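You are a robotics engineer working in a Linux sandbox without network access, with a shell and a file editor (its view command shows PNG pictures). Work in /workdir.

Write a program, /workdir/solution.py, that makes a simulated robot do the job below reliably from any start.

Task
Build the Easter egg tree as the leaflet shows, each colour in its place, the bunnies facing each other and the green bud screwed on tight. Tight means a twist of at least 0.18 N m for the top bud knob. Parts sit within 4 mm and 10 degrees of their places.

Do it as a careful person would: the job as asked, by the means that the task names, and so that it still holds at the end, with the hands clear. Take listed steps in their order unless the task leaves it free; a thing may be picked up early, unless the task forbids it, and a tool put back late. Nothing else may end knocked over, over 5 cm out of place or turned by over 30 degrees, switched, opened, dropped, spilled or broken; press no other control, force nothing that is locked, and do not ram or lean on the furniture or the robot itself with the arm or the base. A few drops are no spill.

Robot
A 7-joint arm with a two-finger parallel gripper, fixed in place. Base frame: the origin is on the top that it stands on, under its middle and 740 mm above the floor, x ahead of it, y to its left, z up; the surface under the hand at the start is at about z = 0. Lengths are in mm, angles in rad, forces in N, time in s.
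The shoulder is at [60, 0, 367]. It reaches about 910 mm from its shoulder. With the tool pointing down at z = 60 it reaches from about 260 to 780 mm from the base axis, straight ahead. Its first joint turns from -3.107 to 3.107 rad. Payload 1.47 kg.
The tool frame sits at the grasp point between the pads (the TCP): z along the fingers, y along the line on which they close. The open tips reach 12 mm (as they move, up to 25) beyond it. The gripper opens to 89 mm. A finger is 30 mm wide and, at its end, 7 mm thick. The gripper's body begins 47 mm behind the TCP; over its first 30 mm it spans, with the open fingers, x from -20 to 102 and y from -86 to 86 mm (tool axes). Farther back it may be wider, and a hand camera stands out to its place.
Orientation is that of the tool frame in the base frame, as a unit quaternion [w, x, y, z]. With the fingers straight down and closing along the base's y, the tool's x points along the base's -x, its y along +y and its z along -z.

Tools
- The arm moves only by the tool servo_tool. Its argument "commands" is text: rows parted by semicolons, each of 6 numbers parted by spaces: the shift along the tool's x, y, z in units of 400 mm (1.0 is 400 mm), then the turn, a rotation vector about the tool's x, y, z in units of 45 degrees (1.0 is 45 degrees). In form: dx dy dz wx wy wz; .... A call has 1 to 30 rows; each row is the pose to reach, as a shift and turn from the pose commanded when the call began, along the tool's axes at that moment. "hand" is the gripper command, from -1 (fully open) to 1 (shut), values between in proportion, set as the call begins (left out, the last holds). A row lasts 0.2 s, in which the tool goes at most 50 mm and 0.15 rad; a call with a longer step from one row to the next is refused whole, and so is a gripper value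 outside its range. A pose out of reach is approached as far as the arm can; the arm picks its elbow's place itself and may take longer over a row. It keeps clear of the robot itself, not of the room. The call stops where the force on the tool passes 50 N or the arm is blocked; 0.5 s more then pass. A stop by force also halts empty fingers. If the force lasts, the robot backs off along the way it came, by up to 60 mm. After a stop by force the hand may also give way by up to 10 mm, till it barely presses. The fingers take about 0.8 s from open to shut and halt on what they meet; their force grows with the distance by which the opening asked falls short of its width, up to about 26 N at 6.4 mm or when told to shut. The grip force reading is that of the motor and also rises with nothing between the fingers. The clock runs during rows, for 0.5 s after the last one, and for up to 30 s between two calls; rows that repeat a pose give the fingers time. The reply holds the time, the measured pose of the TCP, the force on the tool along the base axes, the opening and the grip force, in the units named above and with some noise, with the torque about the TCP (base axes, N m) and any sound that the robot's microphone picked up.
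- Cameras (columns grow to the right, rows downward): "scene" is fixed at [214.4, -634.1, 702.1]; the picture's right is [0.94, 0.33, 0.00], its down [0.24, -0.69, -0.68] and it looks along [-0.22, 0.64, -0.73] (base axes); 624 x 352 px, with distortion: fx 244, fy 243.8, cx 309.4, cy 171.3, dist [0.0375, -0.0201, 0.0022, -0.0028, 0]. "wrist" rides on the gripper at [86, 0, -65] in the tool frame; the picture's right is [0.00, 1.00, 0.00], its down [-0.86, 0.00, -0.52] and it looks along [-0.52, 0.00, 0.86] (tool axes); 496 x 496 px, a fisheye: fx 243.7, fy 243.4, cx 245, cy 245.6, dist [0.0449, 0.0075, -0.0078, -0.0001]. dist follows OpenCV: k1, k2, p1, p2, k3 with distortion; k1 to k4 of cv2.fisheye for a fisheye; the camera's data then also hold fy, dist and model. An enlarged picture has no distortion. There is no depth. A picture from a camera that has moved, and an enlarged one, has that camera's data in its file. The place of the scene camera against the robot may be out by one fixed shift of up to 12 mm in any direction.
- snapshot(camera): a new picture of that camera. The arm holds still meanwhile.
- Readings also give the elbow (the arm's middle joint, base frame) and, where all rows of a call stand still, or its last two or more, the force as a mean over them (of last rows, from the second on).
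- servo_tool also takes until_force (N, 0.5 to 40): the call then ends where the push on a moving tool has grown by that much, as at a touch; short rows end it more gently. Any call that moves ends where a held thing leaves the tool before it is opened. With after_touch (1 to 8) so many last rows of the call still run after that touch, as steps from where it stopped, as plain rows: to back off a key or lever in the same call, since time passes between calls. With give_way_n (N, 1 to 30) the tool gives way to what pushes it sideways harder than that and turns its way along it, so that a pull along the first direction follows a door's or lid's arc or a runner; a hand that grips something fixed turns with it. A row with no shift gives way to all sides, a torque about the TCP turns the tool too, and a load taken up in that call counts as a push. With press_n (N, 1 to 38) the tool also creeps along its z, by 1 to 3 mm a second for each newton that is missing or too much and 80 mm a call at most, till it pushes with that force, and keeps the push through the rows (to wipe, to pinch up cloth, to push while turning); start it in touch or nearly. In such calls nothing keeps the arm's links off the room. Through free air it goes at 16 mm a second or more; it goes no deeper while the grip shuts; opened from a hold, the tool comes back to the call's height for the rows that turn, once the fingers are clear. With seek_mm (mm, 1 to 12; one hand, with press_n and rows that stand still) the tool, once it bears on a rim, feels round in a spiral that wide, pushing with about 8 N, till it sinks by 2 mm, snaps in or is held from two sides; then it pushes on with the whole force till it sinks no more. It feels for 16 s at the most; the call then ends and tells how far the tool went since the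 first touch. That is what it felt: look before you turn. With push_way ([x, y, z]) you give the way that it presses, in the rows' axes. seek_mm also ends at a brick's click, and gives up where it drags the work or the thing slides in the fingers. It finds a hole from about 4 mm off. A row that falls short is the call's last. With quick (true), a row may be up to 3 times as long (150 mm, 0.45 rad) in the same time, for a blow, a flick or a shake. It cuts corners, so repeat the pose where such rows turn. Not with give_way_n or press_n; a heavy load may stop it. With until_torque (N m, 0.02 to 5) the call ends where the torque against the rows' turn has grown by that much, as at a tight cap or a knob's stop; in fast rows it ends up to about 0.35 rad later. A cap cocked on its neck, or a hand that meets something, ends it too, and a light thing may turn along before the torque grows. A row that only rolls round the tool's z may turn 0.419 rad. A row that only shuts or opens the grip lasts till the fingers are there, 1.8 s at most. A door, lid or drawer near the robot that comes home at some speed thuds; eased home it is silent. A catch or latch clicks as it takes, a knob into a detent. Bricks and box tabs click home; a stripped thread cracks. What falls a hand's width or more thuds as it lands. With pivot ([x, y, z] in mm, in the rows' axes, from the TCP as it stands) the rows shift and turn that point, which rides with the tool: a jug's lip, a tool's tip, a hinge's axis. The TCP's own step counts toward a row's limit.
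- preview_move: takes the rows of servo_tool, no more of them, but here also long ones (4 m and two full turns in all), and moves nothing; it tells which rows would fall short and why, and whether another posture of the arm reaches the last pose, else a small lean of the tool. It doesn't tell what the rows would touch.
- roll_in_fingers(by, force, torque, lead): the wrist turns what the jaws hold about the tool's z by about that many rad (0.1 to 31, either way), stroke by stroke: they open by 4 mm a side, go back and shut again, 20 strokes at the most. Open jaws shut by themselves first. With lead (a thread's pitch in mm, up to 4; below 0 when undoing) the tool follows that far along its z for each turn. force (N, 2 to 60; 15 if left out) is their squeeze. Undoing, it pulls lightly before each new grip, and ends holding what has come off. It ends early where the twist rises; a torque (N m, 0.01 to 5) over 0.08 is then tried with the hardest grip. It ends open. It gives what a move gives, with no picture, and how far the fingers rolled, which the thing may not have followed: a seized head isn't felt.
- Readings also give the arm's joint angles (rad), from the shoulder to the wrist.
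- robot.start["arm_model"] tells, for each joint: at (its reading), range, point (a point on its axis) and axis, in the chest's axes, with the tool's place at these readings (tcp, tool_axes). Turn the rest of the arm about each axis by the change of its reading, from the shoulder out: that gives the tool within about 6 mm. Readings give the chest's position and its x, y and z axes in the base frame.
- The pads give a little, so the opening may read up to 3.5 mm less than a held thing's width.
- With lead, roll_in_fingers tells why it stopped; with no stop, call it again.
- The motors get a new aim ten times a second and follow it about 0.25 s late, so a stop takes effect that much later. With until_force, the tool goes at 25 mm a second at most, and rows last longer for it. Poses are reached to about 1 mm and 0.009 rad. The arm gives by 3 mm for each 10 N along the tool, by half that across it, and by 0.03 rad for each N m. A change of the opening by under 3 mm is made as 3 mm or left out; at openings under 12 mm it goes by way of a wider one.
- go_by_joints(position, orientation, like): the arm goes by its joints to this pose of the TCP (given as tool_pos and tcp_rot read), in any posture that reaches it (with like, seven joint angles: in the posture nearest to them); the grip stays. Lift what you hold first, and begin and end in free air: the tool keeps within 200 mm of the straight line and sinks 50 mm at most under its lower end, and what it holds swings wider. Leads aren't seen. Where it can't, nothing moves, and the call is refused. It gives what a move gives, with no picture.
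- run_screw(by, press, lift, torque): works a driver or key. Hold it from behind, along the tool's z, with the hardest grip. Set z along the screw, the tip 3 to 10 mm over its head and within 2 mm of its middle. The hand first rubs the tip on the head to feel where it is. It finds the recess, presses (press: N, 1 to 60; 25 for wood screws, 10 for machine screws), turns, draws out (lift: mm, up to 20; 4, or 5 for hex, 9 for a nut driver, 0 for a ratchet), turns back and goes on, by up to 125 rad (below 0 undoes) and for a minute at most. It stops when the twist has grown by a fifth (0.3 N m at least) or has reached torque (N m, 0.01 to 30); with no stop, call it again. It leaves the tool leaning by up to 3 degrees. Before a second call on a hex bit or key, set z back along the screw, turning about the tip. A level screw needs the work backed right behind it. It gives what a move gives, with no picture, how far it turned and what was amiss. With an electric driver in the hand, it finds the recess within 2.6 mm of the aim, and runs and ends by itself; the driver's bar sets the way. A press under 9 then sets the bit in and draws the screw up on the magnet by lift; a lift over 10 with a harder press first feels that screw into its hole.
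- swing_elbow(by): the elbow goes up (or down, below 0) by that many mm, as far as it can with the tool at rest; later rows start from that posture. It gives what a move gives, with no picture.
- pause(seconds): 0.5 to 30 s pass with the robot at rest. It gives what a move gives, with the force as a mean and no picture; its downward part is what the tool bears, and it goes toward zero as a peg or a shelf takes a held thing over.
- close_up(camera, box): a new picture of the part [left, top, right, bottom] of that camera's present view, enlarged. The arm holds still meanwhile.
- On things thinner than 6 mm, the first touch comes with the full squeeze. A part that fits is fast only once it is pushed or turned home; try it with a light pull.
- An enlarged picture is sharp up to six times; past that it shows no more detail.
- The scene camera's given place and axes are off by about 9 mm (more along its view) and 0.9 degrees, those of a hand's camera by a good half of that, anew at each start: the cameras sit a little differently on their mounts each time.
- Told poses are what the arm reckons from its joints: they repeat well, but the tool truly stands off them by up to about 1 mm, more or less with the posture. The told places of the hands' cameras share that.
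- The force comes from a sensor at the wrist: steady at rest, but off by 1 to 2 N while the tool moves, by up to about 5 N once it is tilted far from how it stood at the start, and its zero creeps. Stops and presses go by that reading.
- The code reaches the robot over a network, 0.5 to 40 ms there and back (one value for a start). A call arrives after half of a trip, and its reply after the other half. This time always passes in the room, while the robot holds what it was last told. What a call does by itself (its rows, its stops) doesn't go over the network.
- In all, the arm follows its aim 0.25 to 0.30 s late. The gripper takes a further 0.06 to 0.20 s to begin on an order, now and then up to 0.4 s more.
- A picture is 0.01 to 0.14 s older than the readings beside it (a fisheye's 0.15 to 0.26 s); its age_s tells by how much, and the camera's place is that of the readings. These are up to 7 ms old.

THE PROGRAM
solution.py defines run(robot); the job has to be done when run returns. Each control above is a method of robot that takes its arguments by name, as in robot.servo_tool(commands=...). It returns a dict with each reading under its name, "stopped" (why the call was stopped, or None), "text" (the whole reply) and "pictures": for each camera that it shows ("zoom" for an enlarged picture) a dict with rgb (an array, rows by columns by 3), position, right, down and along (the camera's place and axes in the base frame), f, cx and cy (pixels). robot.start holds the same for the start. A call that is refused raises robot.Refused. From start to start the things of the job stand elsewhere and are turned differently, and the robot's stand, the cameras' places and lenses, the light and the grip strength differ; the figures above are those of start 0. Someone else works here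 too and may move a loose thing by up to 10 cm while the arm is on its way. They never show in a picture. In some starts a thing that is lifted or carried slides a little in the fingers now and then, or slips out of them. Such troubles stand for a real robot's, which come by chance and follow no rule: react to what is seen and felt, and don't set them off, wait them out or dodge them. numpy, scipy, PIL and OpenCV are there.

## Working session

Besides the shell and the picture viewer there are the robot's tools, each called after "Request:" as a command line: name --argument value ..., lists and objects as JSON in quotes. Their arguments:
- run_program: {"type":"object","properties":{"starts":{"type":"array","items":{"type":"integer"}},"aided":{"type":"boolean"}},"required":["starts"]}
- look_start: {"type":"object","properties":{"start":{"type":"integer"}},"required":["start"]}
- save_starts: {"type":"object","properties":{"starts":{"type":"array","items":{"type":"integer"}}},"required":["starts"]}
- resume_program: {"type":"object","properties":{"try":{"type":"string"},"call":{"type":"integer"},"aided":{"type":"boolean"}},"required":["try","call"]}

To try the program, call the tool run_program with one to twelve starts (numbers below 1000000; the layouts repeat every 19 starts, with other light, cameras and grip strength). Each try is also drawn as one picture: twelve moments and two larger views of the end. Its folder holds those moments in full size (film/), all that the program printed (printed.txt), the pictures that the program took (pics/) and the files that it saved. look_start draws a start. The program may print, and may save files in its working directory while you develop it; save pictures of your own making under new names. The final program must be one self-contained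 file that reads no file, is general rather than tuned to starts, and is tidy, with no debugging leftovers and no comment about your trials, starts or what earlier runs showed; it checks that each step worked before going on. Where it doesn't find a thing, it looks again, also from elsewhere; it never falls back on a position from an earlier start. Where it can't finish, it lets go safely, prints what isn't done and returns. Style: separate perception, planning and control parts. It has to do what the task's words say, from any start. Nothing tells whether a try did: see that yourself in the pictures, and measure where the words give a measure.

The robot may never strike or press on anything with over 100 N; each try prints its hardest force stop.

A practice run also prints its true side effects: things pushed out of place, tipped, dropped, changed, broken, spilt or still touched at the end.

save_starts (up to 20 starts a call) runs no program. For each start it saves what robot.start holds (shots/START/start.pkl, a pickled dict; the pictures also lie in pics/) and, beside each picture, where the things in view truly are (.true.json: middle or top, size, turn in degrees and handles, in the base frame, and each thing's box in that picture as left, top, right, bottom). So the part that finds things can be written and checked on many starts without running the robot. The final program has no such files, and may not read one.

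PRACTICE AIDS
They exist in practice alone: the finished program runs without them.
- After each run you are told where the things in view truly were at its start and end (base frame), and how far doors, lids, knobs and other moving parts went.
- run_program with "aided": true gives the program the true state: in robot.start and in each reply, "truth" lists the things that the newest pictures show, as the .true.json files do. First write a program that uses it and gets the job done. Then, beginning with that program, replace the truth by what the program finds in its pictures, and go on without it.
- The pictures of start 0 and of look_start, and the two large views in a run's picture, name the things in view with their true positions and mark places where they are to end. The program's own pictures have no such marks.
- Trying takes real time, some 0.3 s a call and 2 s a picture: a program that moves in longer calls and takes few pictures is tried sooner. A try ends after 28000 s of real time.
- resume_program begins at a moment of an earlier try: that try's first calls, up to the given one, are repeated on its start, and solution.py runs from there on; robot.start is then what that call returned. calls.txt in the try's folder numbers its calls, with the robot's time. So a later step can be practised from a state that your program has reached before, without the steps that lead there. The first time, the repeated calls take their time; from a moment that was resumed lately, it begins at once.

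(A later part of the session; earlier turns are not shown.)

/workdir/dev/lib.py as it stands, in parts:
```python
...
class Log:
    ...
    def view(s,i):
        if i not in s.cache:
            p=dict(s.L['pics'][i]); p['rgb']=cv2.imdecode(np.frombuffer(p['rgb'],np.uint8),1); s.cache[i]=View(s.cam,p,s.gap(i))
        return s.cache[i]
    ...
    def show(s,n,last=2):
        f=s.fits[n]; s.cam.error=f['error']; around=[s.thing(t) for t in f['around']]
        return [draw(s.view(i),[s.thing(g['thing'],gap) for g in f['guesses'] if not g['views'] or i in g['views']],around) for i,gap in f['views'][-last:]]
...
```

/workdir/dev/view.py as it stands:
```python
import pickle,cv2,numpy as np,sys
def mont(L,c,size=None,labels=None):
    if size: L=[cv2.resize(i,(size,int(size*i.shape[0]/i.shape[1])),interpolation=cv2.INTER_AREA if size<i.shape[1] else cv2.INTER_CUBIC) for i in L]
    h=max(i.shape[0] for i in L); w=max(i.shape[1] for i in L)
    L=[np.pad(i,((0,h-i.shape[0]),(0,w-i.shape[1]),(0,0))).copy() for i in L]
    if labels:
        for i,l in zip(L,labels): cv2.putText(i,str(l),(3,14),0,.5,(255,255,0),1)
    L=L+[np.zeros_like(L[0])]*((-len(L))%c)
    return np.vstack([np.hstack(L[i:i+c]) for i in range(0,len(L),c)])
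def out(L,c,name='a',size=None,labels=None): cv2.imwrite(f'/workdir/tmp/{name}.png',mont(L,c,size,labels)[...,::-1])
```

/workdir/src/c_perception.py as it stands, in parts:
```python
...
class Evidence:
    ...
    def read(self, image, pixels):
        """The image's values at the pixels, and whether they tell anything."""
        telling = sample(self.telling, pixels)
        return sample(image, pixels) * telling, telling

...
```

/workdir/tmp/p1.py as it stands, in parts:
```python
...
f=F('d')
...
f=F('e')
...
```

View /workdir/runs/049_start9/film.png

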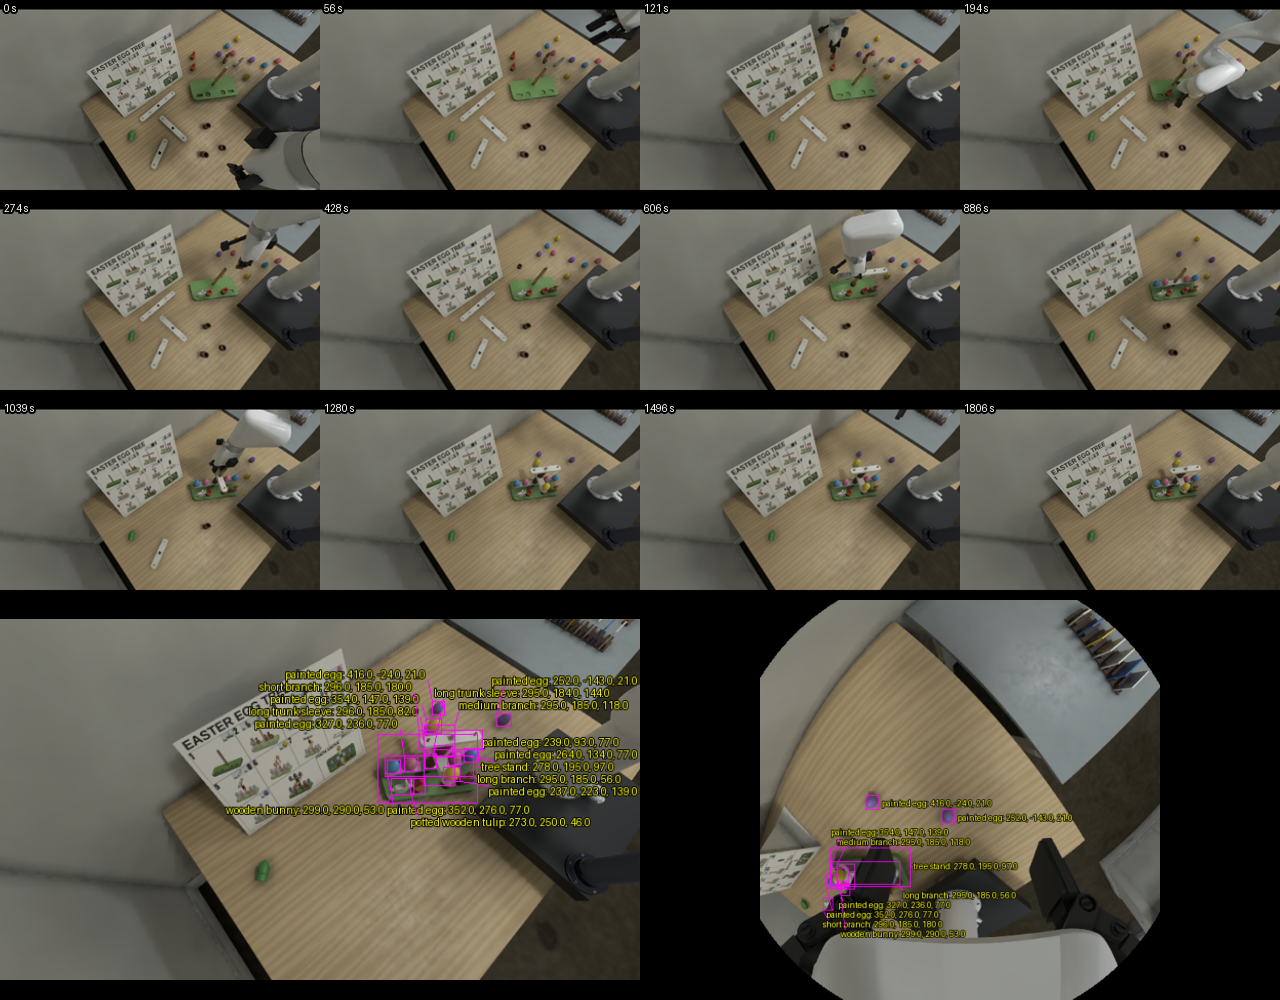

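```bash
cd /workdir; cat dev/show.py; grep -n 'attempt short' runs/047_start5/notes.txt | head -4; cat > tmp/e15.py <<'E'
exec(open('/workdir/dev/lib.py').read())
G=Log('049_start9'); ims=[G.view(G.fits[103]['views'][-1][0]).picture['rgb']]+G.show(103,1)+G.show(108,1)+G.show(109,1)
G=Log('047_start5'); n=[i for i,f in enumerate(G.fits) if f['who']=='attempt' and f['guesses'][0]['thing'][0]=='short sleeve' and f['call']>380]
ims+=[G.view(G.fits[n[0]]['views'][-1][0]).picture['rgb']]+G.show(n[0],1)+G.show(n[1],1)+G.show(n[-1],1)
out([(np.clip(i/255.,0,1)**0.6*255).astype(np.uint8) for i in ims],4,'a',400)
E
python3 tmp/e15.py; sed -n 135,330p src/c_perception.py
```

```text
"""show.py RUN [-sSIZE] [-cCOLS] fit[:last] | pN ..."""
exec(open('/workdir/dev/lib.py').read())
G=Log(sys.argv[1]); ims=[]; lab=[]; size=400; cols=4
for a in sys.argv[2:]:
    if a[:2]=='-s': size=int(a[2:])
    elif a[:2]=='-c': cols=int(a[2:])
    elif a[0]=='p': ims.append(G.view(int(a[1:])).picture['rgb']); lab.append(a)
    else:
        n,_,k=a.partition(':'); x=G.show(int(n),int(k or 2)); ims+=x; lab+=['#'+n]*len(x)
out(ims,min(cols,len(ims)),'a',size,lab)
198:[360]  #186 attempt short sleeve [ 0.4  0.1  0.2  0.2  0.7 -0. ] s1.00 
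199:[360]  #187 attempt short sleeve [ 0.6  0.1  0.2  0.2  2.  -0. ] s0.85 
201:[363]  #188 attempt short sleeve [0. 0. 0. 0. 0. 0.] s1.00 
202:[363]  #189 attempt short sleeve [-0.   0.   0.1  0.1  0.6 -0. ] s1.00 
        frame = view.sees(thing)
        centre = apply(frame, thing.kind.centre)
        near = ~covered & (norm(np.cross(directions, centre), axis=1) < thing.kind.radius + 2 * margin)
        if near.any():
            back = inv(frame)
            local = apply(back, points[near])
            covered[near] = np.any([solid.hides(back[:3, 3], local, margin) for solid in thing.kind.solids], 0)
    return covered


# ---- Fitting models to the edges in pictures ----------------------------------------------------


class Guess:
    """A thing whose pose is to be fitted. spread: how far it may be off along and about the axes of frame."""

    def __init__(self, thing, spread, frame=None, views=None):
        self.thing, self.first, self.views = thing, thing.pose, views
        self.frame = pose(thing.centre) if frame is None else frame
        self.spread = np.r_[spread[:3], np.radians(spread[3:])]
        self.tally = {}  # for each view: how many points of its outline lie on edges, and of how many

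    def support(self, views=None):
        """The share of its outline that lies on edges of the pictures."""
        good, sought = np.sum([(0, 0)] + [self.tally.get(view, (0, 0)) for view in views or self.tally], 0)
        return good / max(sought, 15)

    def move(self, change):
        self.thing.pose = self.frame @ from_vector(change) @ inv(self.frame) @ self.first


def outline_samples(view, thing, others, spacing):
    """Points on the visible outline of a thing: (piece, points in its frame, pixels, outward normals)."""
    frame = view.sees(thing)
    eye = inv(frame)[:3, 3]
    for piece in [solid for solid in thing.kind.solids if solid.colour] + thing.kind.rims:
        ends = piece.outline(eye)
        ends = ends[(apply(frame, ends)[..., 2] > 15).all(1)]
        if not len(ends):
            continue
        lengths = norm(np.diff(view.pixels(apply(frame, ends)), axis=1)[:, 0], axis=1).clip(1e-6, 3000)
        total = np.cumsum(lengths)
        at = np.arange(spacing / 2, total[-1], spacing)
        edge = np.searchsorted(total, at)
        way = ends[edge, 1] - ends[edge, 0]
        points = ends[edge, 1] - ((total[edge] - at) / lengths[edge])[:, None] * way
        pixels = view.pixels(apply(frame, points))
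        keep = view.contains(pixels, 8)
        for solid in thing.kind.solids:
            if solid is not piece and isinstance(piece, Solid) and keep.any():
                keep[keep] = ~solid.hides(eye, points[keep], 0.25)
        if keep.any():
            keep[keep] = ~hidden(view, apply(frame, points[keep]), others, 0.6)
        if keep.any():
            points, pixels, way = points[keep], pixels[keep], unit(way[keep])
            normals = unit(view.pixels(apply(frame, points + 0.1 * way)) - pixels)[:, ::-1] * [1, -1]
            inward = view.pixels(apply(frame, points + 0.1 * unit(piece.centre - points))) - pixels
            yield piece, points, pixels, -normals * np.sign((normals * inward).sum(1))[:, None]


def find_edges(view, colour, pixels, normals, reach):
    """Along each normal, the offset to the edge where that colour ends (None: where a dark opening ends)."""
    steps = np.arange(-np.ceil(reach.max()) - 4, np.ceil(reach.max()) + 4.1, 0.5)
    lines = pixels[:, None] + steps[:, None] * normals[:, None]
    across = 1.5 * (normals[:, ::-1] * [1, -1])[:, None]
    profile = sum(sample(view.image, lines + k * across, cv2.INTER_CUBIC) for k in (-1, 0, 1)) / 3
    slope = profile[:, 10:-6] - profile[:, 6:-10]
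    strength = norm(slope, axis=2)
    contrast = strength / (profile[:, 8:-8].mean(2) + 25)
    if colour:
        shares = view.shares(profile)
        fits = np.max([(share[:, :-16] + share[:, 4:-12] - share[:, 12:-4] - share[:, 16:]) / 2
                       for share in (share_of(shares, colour, True), -0.7 * shares[..., COLOUR_INDEX["wood"]])], 0)
        fits = np.maximum(fits, 0.3 * (contrast > 0.2))
    else:
        fits = (slope.sum(2) > 0) * 1.0
    steps = steps[8:-8]
    usable = (fits > 0.25) & (contrast > 0.05) & (abs(steps) <= reach[:, None])
    usable[:, 1:-1] &= (strength[:, 1:-1] >= strength[:, :-2]) & (strength[:, 1:-1] > strength[:, 2:])
    usable[:, [0, -1]] = False
    score = usable * fits * np.sqrt(contrast) * np.exp(-((steps / reach[:, None]) ** 2))
    row, best = np.arange(len(pixels)), score.argmax(1).clip(1, len(steps) - 2)
    left, peak, right = (strength[row, best + k] for k in (-1, 0, 1))
    return steps[best] + 0.25 * (left - right) / np.minimum(left - 2 * peak + right, -1e-6), usable[row, best]


def pixel_rates(view, points, normals):
    """How far the pixels go along their normals for each mm that the points go along the camera's axes."""
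    here = view.pixels(points)
    return np.stack([((view.pixels(points + 0.01 * axis) - here) * normals).sum(1) / 0.01 for axis in np.eye(3)], 1)


def match_outline(view, thing, others, reach):
    """The outline's points, the edges found for them within reach (mm), and how many were looked for."""
    found, sought = [], 0
    for piece, points, pixels, normals in outline_samples(view, thing, others, 6):
        scale = norm(pixel_rates(view, apply(view.sees(thing), points), normals), axis=1)
        offsets, ok = find_edges(view, piece.colour, pixels, normals, (max(reach, 2 * piece.tolerance) * scale).clip(2.5, 45))
        found.append(np.c_[points, pixels + offsets[:, None] * normals, normals, np.full(len(ok), piece.tolerance)][ok])
        sought += len(points)
    return np.vstack(found) if found else np.zeros((0, 8)), sought


def fit(guesses, views, around=(), reaches=(4, 2, 1, 0.6), mount_spread=None):
    """Moves the guessed things, and the camera's mount if it has a spread, till outlines lie on edges.

    Each place from which pictures were taken may be a little off as well, as the arm's told poses are.
    """
    camera, first_error = views[0].camera, views[0].camera.error
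    places = sorted({view.place for view in views})
    arm_spread = np.r_[[0.25] * 3, np.radians([0.05] * 3)] * (1 if len(places) > 1 else 1e-3)
    spreads = [guess.spread for guess in guesses] + [arm_spread] * len(places)
    spreads.append(np.full(6, 1e-7) if mount_spread is None else np.r_[mount_spread[:3], np.radians(mount_spread[3:])])
    prior = 1 / np.concatenate(spreads) ** 2
    state = np.zeros((len(spreads), 6))
    for reach in reaches:
        matches = []
        for (g, guess), view in itertools.product(enumerate(guesses), views):
            if guess.views is None or view in guess.views:
                others = [thing for thing in (*around, *view.hand) if thing is not guess.thing]
                place = len(guesses) + places.index(view.place)
                matches.append((g, place, view, *match_outline(view, guess.thing, others, reach)))
        for _ in range(4):
            curvature, gradient = np.diag(prior), prior * state.ravel()
            for g, place, view, found, sought in matches:
                guesses[g].tally[view] = 0, sought
                if not len(found):
                    continue
                thing = guesses[g].thing
                frame = view.sees(thing) if thing.in_hand else from_vector(state[place]) @ view.sees(thing)
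                points = apply(frame, found[:, :3])
                rates = pixel_rates(view, points, found[:, 5:7])
                scale = norm(rates, axis=1)
                misses = ((view.pixels(points) - found[:, 3:5]) * found[:, 5:7]).sum(1) / scale
                rates /= scale[:, None]
                noise = np.hypot(0.4 / scale, found[:, 7])
                guesses[g].tally[view] = (abs(misses) < 3 * noise).sum(), sought
                noise = np.maximum(noise, reach / 4)
                weights = min(1, 60 / sought) / (noise**2 + misses**2)
                to_guess = inv(guesses[g].frame) @ thing.pose @ inv(frame)
                turned = rates @ to_guess[:3, :3].T
                jacobian = np.zeros((len(points), len(spreads), 6))
                jacobian[:, g] = np.c_[turned, np.cross(apply(to_guess, points) - state[g, :3], turned)]
                jacobian[:, -1] = -np.c_[rates, np.cross(points, rates)]
                jacobian[:, place] = 0 if thing.in_hand else -jacobian[:, -1]
                jacobian = jacobian.reshape(len(points), -1)
                curvature = curvature + jacobian.T @ (weights[:, None] * jacobian)
                gradient = gradient + jacobian.T @ (weights * misses)
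            state -= np.linalg.solve(curvature, gradient).reshape(-1, 6)
            for guess, change in zip(guesses, state):
                guess.move(change)
            camera.error = first_error @ from_vector(state[-1])


# ---- Finding things by their silhouettes --------------------------------------------------------


def paint(canvas, pixels, value):
    """Fills the convex hull of the pixels."""
    hull = cv2.convexHull(np.clip(pixels, -3000, 3000).astype(np.float32))
    cv2.fillConvexPoly(canvas, np.round(hull * 16).astype(np.int32), value, cv2.LINE_8, 4)


def ground_grid(centre, cells, cell):
    """Points on a level square that reaches so many cells each way from centre; rows run along y."""
    y, x = np.mgrid[-cells:cells + 1, -cells:cells + 1] * cell
    return np.dstack([x, y, 0 * x]) + centre


class Evidence:
    """The colours in a view, less the pixels that lie beyond the table or that known things account for."""

    def __init__(self, view, known=(), table=None):
        self.view = view
        self.camera = view.tool @ view.camera.mount
        self.shares = view.colours
        self.colour, self.colour_share, self.plan_pixels = None, None, None
        pixels = np.dstack(np.meshgrid(*map(np.arange, view.size)))
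        self.telling = view.contains(pixels, 1).astype(np.float32)
        if table:
            edge = rectangle(*(2 * table.half - 24))
            self.telling *= self.silhouette([prism(edge, -0.1, 0)], view.sees(Thing(None, table.frame)))
        for thing in view.hand:
            self.cover(thing, 5)
        for thing in known:
            self.cover(thing)

    def silhouette(self, solids, frame):
        mask = np.zeros(self.telling.shape, np.uint8)
        for solid in solids:
            ends = apply(frame, solid.outline(inv(frame)[:3, 3]))
            points = np.linspace(ends[:, 0], ends[:, 1], 2 + int(solid.radius / 6)).reshape(-1, 3)
            points[:, 2] = points[:, 2].clip(min=3)
            if (points[:, 2] > 3).any():
                paint(mask, self.view.pixels(points), 1)
        return mask
```

View /workdir/tmp/a.png

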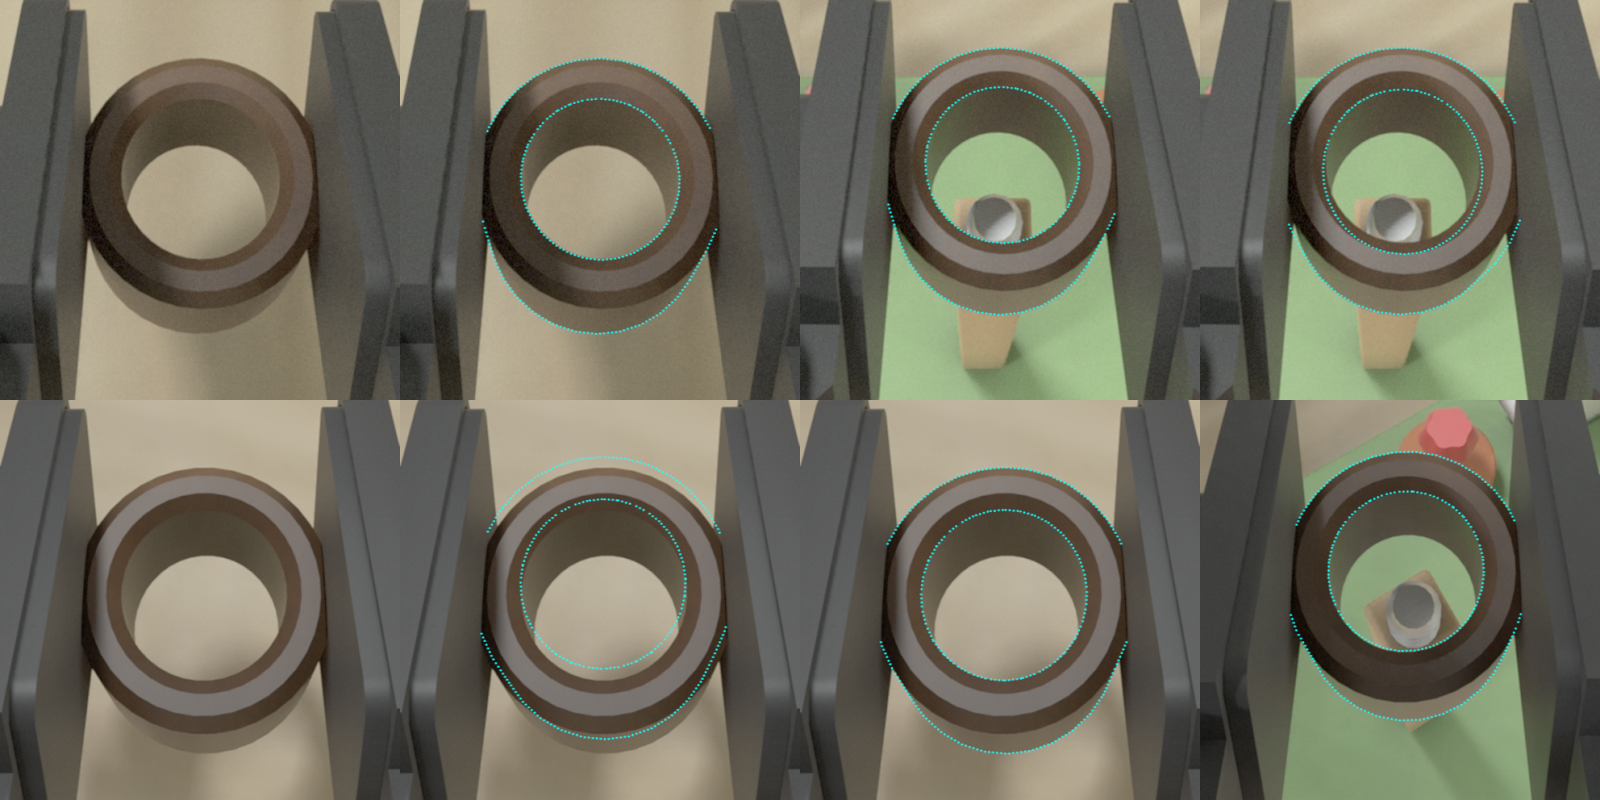

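```bash
cd /workdir; sed -n 60,154p src/a_geometry.py
```

```text
def wrap(angle):
    return (angle + 180) % 360 - 180


def heading(v):
    return np.degrees(np.arctan2(v[1], v[0]))


def angle_between(a, b):
    return np.degrees(np.arccos(np.clip(unit(a) @ unit(b), -1, 1)))


def circle(radius, centre=(0, 0), n=32):
    a = np.arange(n) * 2 * np.pi / n
    return np.c_[np.cos(a), np.sin(a)] * radius + centre


def rectangle(length, width, centre=(0, 0), corner=0.0):
    signs = np.array([[1, 1], [-1, 1], [-1, -1], [1, -1]])
    corners = signs * [length / 2 - corner, width / 2 - corner] + centre
    if not corner:
        return corners
    arcs = (np.arange(4)[:, None] + np.linspace(0, 1, 7)) * np.pi / 2
    return (corners[:, None] + corner * np.dstack([np.cos(arcs), np.sin(arcs)])).reshape(-1, 2)


def ellipse(x, y, a, b, angle=0.0):
    return circle(1, n=28) * [a, b] @ turn("z", angle)[:2, :2].T + [x, y]


class Solid:
    """A convex piece of one colour, lofted through rings of equally many points; true to within tolerance."""

    def __init__(self, rings, colour=None, tolerance=0.12):
        rings = np.asarray(rings, float)
        count, n, _ = rings.shape
        self.colour, self.tolerance = colour, tolerance
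        self.points = points = rings.reshape(-1, 3)
        self.centre = points.mean(0)
        self.radius = norm(points - self.centre, axis=1).max()
        ring, i = np.mgrid[:count, :n]
        this, after, before = ring * n + i, ring * n + (i + 1) % n, ring * n + (i - 1) % n
        sides = np.cross(points[after[1:]] - points[this[:-1]], points[this[1:]] - points[after[:-1]])
        cap = np.cross(rings[0], np.roll(rings[0], 1, 0)).sum(0)
        normals = unit(np.r_[sides.reshape(-1, 3), [cap, cap]])
        anchors = np.r_[points[this[:-1].ravel()], rings[[0, -1], 0]]
        self.normals = normals * np.sign(((anchors - self.centre) * normals).sum(1))[:, None]
        self.offsets = (self.normals * anchors).sum(1)
        bottom, top = (count - 1) * n, (count - 1) * n + 1
        below, above = np.where(ring == 0, bottom, this - n), np.where(ring == count - 1, top, this)
        self.edges = np.r_[np.c_[this.ravel(), after.ravel()], np.c_[this[:-1].ravel(), this[1:].ravel()]]
        self.faces = np.r_[np.c_[below.ravel(), above.ravel()], np.c_[this[:-1].ravel(), before[:-1].ravel()]]

    def outline(self, eye):
        """The ends of the edges that bound the solid as it is seen from eye."""
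        front = (self.normals @ eye > self.offsets)[self.faces]
        return self.points[self.edges[front[:, 0] != front[:, 1]]]

    def hides(self, eye, points, margin):
        """Which of the points lie in or behind the solid, grown by margin."""
        rays, to_centre = points - eye, self.centre - eye
        along = np.clip(rays @ to_centre / (rays * rays).sum(1), 0, 1)
        near = norm(along[:, None] * rays - to_centre, axis=1) < self.radius + 2 * margin
        if near.any():
            rate = rays[near] @ self.normals.T + 1e-9
            crossing = (self.offsets + margin - self.normals @ eye) / rate
            near[near] = np.where(rate < 0, crossing, 0).max(1) < np.where(rate > 0, crossing, 1).min(1).clip(max=1)
        return near


class Rim:
    """The edge of an opening that is darker than the face round it; it faces +z, or -z with side -1."""

    colour, tolerance = None, 0.12

    def __init__(self, polygon, z, side=1):
        self.points = np.c_[polygon, np.full(len(polygon), z)]
        self.centre, self.side = self.points.mean(0), side

    def outline(self, eye):
        seen = self.side * unit(eye - self.centre)[2] > 0.15
        return np.stack([self.points, np.roll(self.points, 1, 0)], 1)[: len(self.points) * seen]


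def prism(polygon, low, high, colour=None, bevel=0.0, frame=np.eye(4), tolerance=0.12):
    """A polygon drawn out along the z of frame, with bevelled edges if asked for."""
    middle, half = (polygon.max(0) + polygon.min(0)) / 2, np.ptp(polygon, axis=0) / 2
    levels = [(low, bevel), (low + bevel, 0), (high - bevel, 0), (high, bevel)] if bevel else [(low, 0), (high, 0)]
    rings = [np.c_[middle + (polygon - middle) * (1 - inset / half), np.full(len(polygon), z)] for z, inset in levels]
    return Solid(apply(frame, rings), colour, tolerance)


def lathe(profile, colour=None, centre=(0, 0), n=32, tolerance=0.12):
    return Solid([np.c_[circle(r, centre, n), np.full(n, z)] for r, z in profile], colour, tolerance)
```

```bash
cd /workdir; ls; ls src dev tmp | head -120; wc -l src/*; ls tries 2>/dev/null | tail -20
```

```text
dev
pics
runs
shots
solution.py
src
start0
tmp
dev:
P8.pkl
base.py
calls.py
ed.py
elbow.py
h_drop.py
h_four.py
h_stand.py
kin.py
lib.py
m1.py
m2.py
m3.py
m4.py
m5.py
make.py
meas.py
n
oracle_test.py
oracle_test2.py
shapefit.py
show.py
suffix.py
survey_test.py
t_cal.py
t_col.py
t_det.py
t_find.py
t_plan.py
truth.py
view.py
vis0.py

src:
a_geometry.py
b_kit.py
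c_perception.py
d_planning.py
e_control.py
f_job.py

tmp:
a.png
b.png
d1.py
d10.py
d11.py
d12.py
d13.py
d14.py
d2.py
d3.py
d4.py
d5.py
d6.py
d7.py
d8.py
d9.py
e.py
e1.py
e10.py
e11.py
e12.py
e13.py
e14.py
e15.py
e2.py
e3.py
e4.py
e5.py
e6.py
e7.py
e8.py
e9.py
h.py
h1.py
moves.pkl
p1.py
p2.py
p3.py
sc0.png
sc1.png
sf.py
wr0.png
   154 src/a_geometry.py
   189 src/b_kit.py
   724 src/c_perception.py
   623 src/d_planning.py
   215 src/e_control.py
   403 src/f_job.py
  2308 total
```

```bash
cd /workdir; cat src/a_geometry*; cat src/b_kit*
```

```text
"""Builds the Easter egg tree with one arm and the camera on its hand.

Sections: geometry, the kit, perception, planning, control, and the job itself.
Lengths are in mm and angles in degrees unless a name says otherwise; poses are 4 x 4 matrices.
"""
import contextlib
import functools
import itertools
from dataclasses import dataclass, field

import cv2
import numpy as np
from scipy.spatial.transform import Rotation

# ======================================================================================
# Geometry
# ======================================================================================

inv = np.linalg.inv
norm = np.linalg.norm


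def pose(position=(0, 0, 0), rotation=None):
    matrix = np.eye(4)
    matrix[:3, 3] = position
    if rotation is not None:
        matrix[:3, :3] = rotation
    return matrix


def shift(x=0.0, y=0.0, z=0.0):
    return pose((x, y, z))


def turn(axis, angle):
    i, j = {"x": (1, 2), "y": (2, 0), "z": (0, 1)}[axis]
    matrix = np.eye(4)
    matrix[i, i] = matrix[j, j] = np.cos(np.radians(angle))
    matrix[j, i] = np.sin(np.radians(angle))
    matrix[i, j] = -matrix[j, i]
    return matrix


def from_vector(v):
    """The pose for a shift and a rotation vector (rad)."""
    return pose(v[:3], Rotation.from_rotvec(v[3:]).as_matrix())


def to_vector(matrix):
    return np.r_[matrix[:3, 3], Rotation.from_matrix(matrix[:3, :3]).as_rotvec()]


def apply(matrix, points):
    return np.asarray(points, float) @ matrix[:3, :3].T + matrix[:3, 3]


def unit(v):
    return v / (norm(v, axis=-1, keepdims=True) + 1e-12)


def wrap(angle):
    return (angle + 180) % 360 - 180


def heading(v):
    return np.degrees(np.arctan2(v[1], v[0]))


def angle_between(a, b):
    return np.degrees(np.arccos(np.clip(unit(a) @ unit(b), -1, 1)))


def circle(radius, centre=(0, 0), n=32):
    a = np.arange(n) * 2 * np.pi / n
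    return np.c_[np.cos(a), np.sin(a)] * radius + centre


def rectangle(length, width, centre=(0, 0), corner=0.0):
    signs = np.array([[1, 1], [-1, 1], [-1, -1], [1, -1]])
    corners = signs * [length / 2 - corner, width / 2 - corner] + centre
    if not corner:
        return corners
    arcs = (np.arange(4)[:, None] + np.linspace(0, 1, 7)) * np.pi / 2
    return (corners[:, None] + corner * np.dstack([np.cos(arcs), np.sin(arcs)])).reshape(-1, 2)


def ellipse(x, y, a, b, angle=0.0):
    return circle(1, n=28) * [a, b] @ turn("z", angle)[:2, :2].T + [x, y]


class Solid:
    """A convex piece of one colour, lofted through rings of equally many points; true to within tolerance."""

    def __init__(self, rings, colour=None, tolerance=0.12):
        rings = np.asarray(rings, float)
        count, n, _ = rings.shape
        self.colour, self.tolerance = colour, tolerance
        self.points = points = rings.reshape(-1, 3)
        self.centre = points.mean(0)
        self.radius = norm(points - self.centre, axis=1).max()
        ring, i = np.mgrid[:count, :n]
        this, after, before = ring * n + i, ring * n + (i + 1) % n, ring * n + (i - 1) % n
        sides = np.cross(points[after[1:]] - points[this[:-1]], points[this[1:]] - points[after[:-1]])
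        cap = np.cross(rings[0], np.roll(rings[0], 1, 0)).sum(0)
        normals = unit(np.r_[sides.reshape(-1, 3), [cap, cap]])
        anchors = np.r_[points[this[:-1].ravel()], rings[[0, -1], 0]]
        self.normals = normals * np.sign(((anchors - self.centre) * normals).sum(1))[:, None]
        self.offsets = (self.normals * anchors).sum(1)
        bottom, top = (count - 1) * n, (count - 1) * n + 1
        below, above = np.where(ring == 0, bottom, this - n), np.where(ring == count - 1, top, this)
        self.edges = np.r_[np.c_[this.ravel(), after.ravel()], np.c_[this[:-1].ravel(), this[1:].ravel()]]
        self.faces = np.r_[np.c_[below.ravel(), above.ravel()], np.c_[this[:-1].ravel(), before[:-1].ravel()]]

    def outline(self, eye):
        """The ends of the edges that bound the solid as it is seen from eye."""
        front = (self.normals @ eye > self.offsets)[self.faces]
        return self.points[self.edges[front[:, 0] != front[:, 1]]]

    def hides(self, eye, points, margin):
        """Which of the points lie in or behind the solid, grown by margin."""
        rays, to_centre = points - eye, self.centre - eye
        along = np.clip(rays @ to_centre / (rays * rays).sum(1), 0, 1)
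        near = norm(along[:, None] * rays - to_centre, axis=1) < self.radius + 2 * margin
        if near.any():
            rate = rays[near] @ self.normals.T + 1e-9
            crossing = (self.offsets + margin - self.normals @ eye) / rate
            near[near] = np.where(rate < 0, crossing, 0).max(1) < np.where(rate > 0, crossing, 1).min(1).clip(max=1)
        return near


class Rim:
    """The edge of an opening that is darker than the face round it; it faces +z, or -z with side -1."""

    colour, tolerance = None, 0.12

    def __init__(self, polygon, z, side=1):
        self.points = np.c_[polygon, np.full(len(polygon), z)]
        self.centre, self.side = self.points.mean(0), side

    def outline(self, eye):
        seen = self.side * unit(eye - self.centre)[2] > 0.15
        return np.stack([self.points, np.roll(self.points, 1, 0)], 1)[: len(self.points) * seen]


def prism(polygon, low, high, colour=None, bevel=0.0, frame=np.eye(4), tolerance=0.12):
    """A polygon drawn out along the z of frame, with bevelled edges if asked for."""
    middle, half = (polygon.max(0) + polygon.min(0)) / 2, np.ptp(polygon, axis=0) / 2
    levels = [(low, bevel), (low + bevel, 0), (high - bevel, 0), (high, bevel)] if bevel else [(low, 0), (high, 0)]
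    rings = [np.c_[middle + (polygon - middle) * (1 - inset / half), np.full(len(polygon), z)] for z, inset in levels]
    return Solid(apply(frame, rings), colour, tolerance)


def lathe(profile, colour=None, centre=(0, 0), n=32, tolerance=0.12):
    return Solid([np.c_[circle(r, centre, n), np.full(n, z)] for r, z in profile], colour, tolerance)


# ======================================================================================
# The kit, the leaflet's plan and the shape of the robot
# ======================================================================================

UPRIGHT = np.eye(4)
SIDEWAYS = turn("x", 90)  # draws a polygon in x and z out along y

STAND_TOP, POST_TOP, STUD_TOP = 22.0, 180.0, 194.0
POST, POST_WIDTH = (0.0, 20.0), 12.0
SLOT_X, RECESS_X, FRONT_ROW_Y = 90.0, 43.0, -34.0
SOCKET_DEPTH = 8.0
BRANCH_THICKNESS, PEG_TOP = 12.0, 23.0
ROCKING = 2.5  # how far a branch tips to either side on the post till the bud clamps it
THREAD_LEAD, THREAD_LENGTH = 1.25, 8.0
PLACE_TOLERANCE, ANGLE_TOLERANCE, TIGHT_TORQUE = 4.0, 10.0, 0.18


@dataclass(eq=False)
class Block:
    """An upright box with rounded corners, in its own frame: what the planner keeps clear of."""

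    frame: np.ndarray
    half: np.ndarray
    corner: float = 0.0


def block(length, width, low, high, centre=(0, 0), corner=0.0):
    return Block(shift(*centre, (low + high) / 2), np.array([length, width, high - low]) / 2, corner)


def column(radius, low, high, centre=(0, 0)):
    return block(2 * radius, 2 * radius, low, high, centre, radius)


@dataclass(eq=False)
class Kind:
    """A kind of thing. Its frame has the origin under its middle, and z up as it stands."""

    name: str
    colour: str
    solids: list
    blocks: list = field(default_factory=list)
    rims: list = field(default_factory=list)
    period: int = 0  # the turn about z after which it is the same again; 0 if it is round
    lying: list = field(default_factory=list)  # the turns that lay it down in its other ways of resting

    def __post_init__(self):
        self.points = np.vstack([solid.points for solid in self.solids])
        self.centre = (self.points.max(0) + self.points.min(0)) / 2
        self.radius = norm(self.points - self.centre, axis=1).max()

    def resting(self, attitude):
        """The pose in which it rests in that attitude on z = 0, with its middle over the origin."""
        x, y, _ = apply(attitude, self.centre)
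        return shift(-x, -y, -apply(attitude, self.points)[:, 2].min()) @ attitude


def egg_kind(colour):
    t = np.linspace(np.arccos(1 - 3.65 / 22.63), np.pi - 0.08, 18)
    z = -np.cos(t)
    profile = np.c_[16.1 * np.sin(t) * (1 - 0.14 * z - 0.02 * z * z), (z + 1) * 22.63 - 3.65]
    return Kind(colour + " egg", colour, [lathe(profile, colour)],
                [column(16.2, 0, 31), column(11, 31, 41.5)], lying=[turn("y", 98)])


def sleeve_kind(name, height):
    wall = lathe([(12.5, 0), (14, 1.5), (14, height - 1.5), (12.5, height)], "brown")
    bore = [Rim(circle(9), height - 1.5), Rim(circle(9), 1.5, -1)]
    return Kind(name, "brown", [wall], [column(14, 0, height)], bore, lying=[turn("y", 90)])


def branch_kind(name, length, pegs):
    places = [(side * x, 0) for x in pegs for side in (-1, 1)]
    peg = [(3, BRANCH_THICKNESS), (3, PEG_TOP - 1.2), (2, PEG_TOP)]
    solids = [prism(rectangle(length, 28, corner=12), 0, BRANCH_THICKNESS, "white", bevel=0.6)]
    solids += [lathe(peg, "timber", place, 12) for place in places]
    blocks = [block(length, 28, 0, BRANCH_THICKNESS, corner=12)] + [column(3, 0, PEG_TOP, place) for place in places]
    return Kind(name, "white", solids, blocks, [Rim(rectangle(12.6, 12.6), BRANCH_THICKNESS)], period=180)


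def bunny_kind(colour):
    pieces = [(rectangle(30, 14, (0, 7)), 7), (ellipse(-1.7, 25.7, 19.1, 16.4), 7), (ellipse(12.4, 42.5, 12.5, 9.4), 7),
              (ellipse(-20.25, 19.9, 5.4, 5.4), 4.75), (ellipse(3.25, 60.5, 3.8, 13.1, 20), 4.75),
              (ellipse(11.1, 62.7, 3.3, 12.6, -1), 4.75)]
    solids = [prism(polygon, -half, half, colour, 1.1, SIDEWAYS, 0.25) for polygon, half in pieces]
    blocks = [block(30, 14, 0, 14), block(51, 14, 12, 52), block(20, 10, 52, 76, (4.5, 0))]
    lying = [turn("x", 90), turn("x", -90), turn("y", 76.8), turn("y", -60.3), turn("y", -114.8)]
    return Kind(colour + " bunny", colour, solids, blocks, period=360, lying=lying)


EGGS = {colour: egg_kind(colour) for colour in ("blue", "pink", "yellow", "purple")}
SHORT_SLEEVE, LONG_SLEEVE = sleeve_kind("short sleeve", 22), sleeve_kind("long sleeve", 50)
LONG_BRANCH = branch_kind("long branch", 250, (60, 108))
MEDIUM_BRANCH = branch_kind("medium branch", 176, (70,))
SHORT_BRANCH = branch_kind("short branch", 144, (56,))
BRANCHES = (LONG_BRANCH, MEDIUM_BRANCH, SHORT_BRANCH)
WHITE_BUNNY, BROWN_BUNNY = bunny_kind("white"), bunny_kind("brown")
TULIP = Kind(
    "tulip", "clay",
    [lathe([(11.9, 0), (12.73, 0.86), (13.66, 21.3)], "clay"), lathe([(16.1, 21.3), (16.1, 26)], "clay"),
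     lathe([(2, 26), (2, 43)], None, n=8),
     lathe([(2.5, 43), (8.1, 47), (9.1, 53), (6.6, 61)], "red", n=12, tolerance=1)],
    [column(14, 0, 22), column(16, 22, 27), column(9, 27, 61)], lying=[turn("y", 81.5), turn("y", 103)])
BUD = Kind(
    "bud", "leaf",
    [lathe([(13, 0), (14, 1), (14, 16)], "leaf"),
     lathe([(14, 16), (15.6, 22), (15.6, 32), (11, 41.4), (1.5, 52.2)], "leaf")],
    [column(15.6, 0, 40), column(10, 40, 52)], [Rim(circle(4), 0.5, -1)], lying=[turn("y", 88)])
STAND = Kind(
    "stand", "green",
    [prism(rectangle(259.6, 119.6, corner=20), 2, STAND_TOP, "green", bevel=0.3),
     prism(rectangle(POST_WIDTH, POST_WIDTH, POST, 0.9), STAND_TOP, POST_TOP, "timber"),
     lathe([(4, POST_TOP), (4, STUD_TOP - 1), (3, STUD_TOP)], "white", POST, 16)],
    [block(260, 120, 0, STAND_TOP, corner=20), block(POST_WIDTH, POST_WIDTH, 0, POST_TOP, POST), column(4, 0, STUD_TOP, POST)],
    [Rim(polygon, STAND_TOP) for side in (-1, 1) for polygon in
     (rectangle(32, 16.1, (side * SLOT_X, FRONT_ROW_Y)), circle(14.05, (side * RECESS_X, FRONT_ROW_Y)))],
    period=360)


LEAFLET_FACE = shift(0, -103, 0) @ turn("x", -26.4)
LEAFLET = Kind(
    "leaflet", "white",
    [prism(rectangle(420, 2), 0, 297, "white", frame=LEAFLET_FACE), prism(rectangle(420, 190, (0, -8)), 0, 2, "white")],
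    [Block(LEAFLET_FACE @ shift(0, 50, 148), np.array([215, 55, 154])), block(430, 120, 0, 272, (0, 80))], period=360)

FIRST_AXIS, POLE = np.array([60.0, 0.0, 0.0]), (-110.0, 170.0)
ROBOT_BASE = Kind(
    "robot base", "dark",
    [prism(rectangle(277, 348, (0.5, 44)), 72, 100), lathe([(114, 0), (114, 72)], None, n=24),
     lathe([(66, 100), (52, 420)], None, FIRST_AXIS[:2], 16), lathe([(45, 100), (30, 420)], None, POLE, 12)],
    [block(275, 346, 72, 100, (0.5, 44)), column(112, 0, 72), column(64, 100, 112, FIRST_AXIS[:2]),
     column(48, 100, 420, FIRST_AXIS[:2]), column(40, 100, 900, POLE)])

CAMERA_MOUNT = pose((86.3, 0, -64.5), np.array([[0, 1, 0], [-0.8559, 0, -0.5172], [-0.5172, 0, 0.8559]]).T)
WIDEST_GAP = 88.8


def fingertip(gap):
    """How far the fingertips reach beyond the tool's origin."""
    return np.sqrt(55**2 - (gap / 2 - 9) ** 2) - 29.7


def fingers_kind(gap):
    """The fingers as the camera sees them; the links and the housing, without colour, only hide things."""
    tip, solids = fingertip(gap), []
    for side in (-1, 1):
        inner, frame = gap / 2, turn("x", -90) if side > 0 else turn("z", 180) @ turn("x", -90)
        solids += [prism(rectangle(29.2, 37.3, (0, 19.6 - tip), 2.6), inner, inner + 2, "dark", frame=frame),
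                   prism(rectangle(32.2, 40, (0, 20 - tip), 3.7), inner + 2, inner + 6.95, "dark", frame=frame),
                   prism(rectangle(34, 26, (0, 33 - tip)), inner + 2, inner + 14, frame=frame),
                   prism(rectangle(44, 50, (0, 60 - tip)), inner - 2, inner + 50, frame=frame)]
    solids.append(prism(rectangle(56, 130, (4, 0)), -70, -44))
    return Kind("fingers", "dark", solids)


@dataclass(eq=False)
class Step:
    """One part of the leaflet: its place in the stand's frame, how far it slides in, and the step that it rests on."""

    kind: Kind
    seat: np.ndarray
    depth: float
    support: "Step" = None

    @property
    def on_post(self):
        return np.allclose(self.seat[:2, 3], POST)


def leaflet_steps():
    steps = [Step(TULIP, shift(side * RECESS_X, FRONT_ROW_Y, STAND_TOP - SOCKET_DEPTH), SOCKET_DEPTH) for side in (-1, 1)]
    steps += [Step(kind, shift(side * SLOT_X, FRONT_ROW_Y, STAND_TOP - SOCKET_DEPTH) @ turn("z", 90 + 90 * side), SOCKET_DEPTH)
              for kind, side in ((WHITE_BUNNY, -1), (BROWN_BUNNY, 1))]
    height = STAND_TOP
    tiers = [(SHORT_SLEEVE, LONG_BRANCH, 0, {"pink": 60, "blue": 108}),
             (LONG_SLEEVE, MEDIUM_BRANCH, 90, {"yellow": 70}), (LONG_SLEEVE, SHORT_BRANCH, 0, {"purple": 56})]
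    for sleeve, kind, angle, eggs in tiers:
        steps.append(Step(sleeve, shift(*POST, height), STUD_TOP - height))
        height += np.ptp(sleeve.points[:, 2])
        branch = Step(kind, shift(*POST, height) @ turn("z", angle), STUD_TOP - height)
        steps.append(branch)
        height += BRANCH_THICKNESS
        if kind is SHORT_BRANCH:
            steps.append(Step(BUD, shift(*POST, height), STUD_TOP - height))
        steps += [Step(EGGS[colour], branch.seat @ shift(side * x, 0, BRANCH_THICKNESS), PEG_TOP - BRANCH_THICKNESS, branch)
                  for colour, x in eggs.items() for side in (-1, 1)]
    return steps
```

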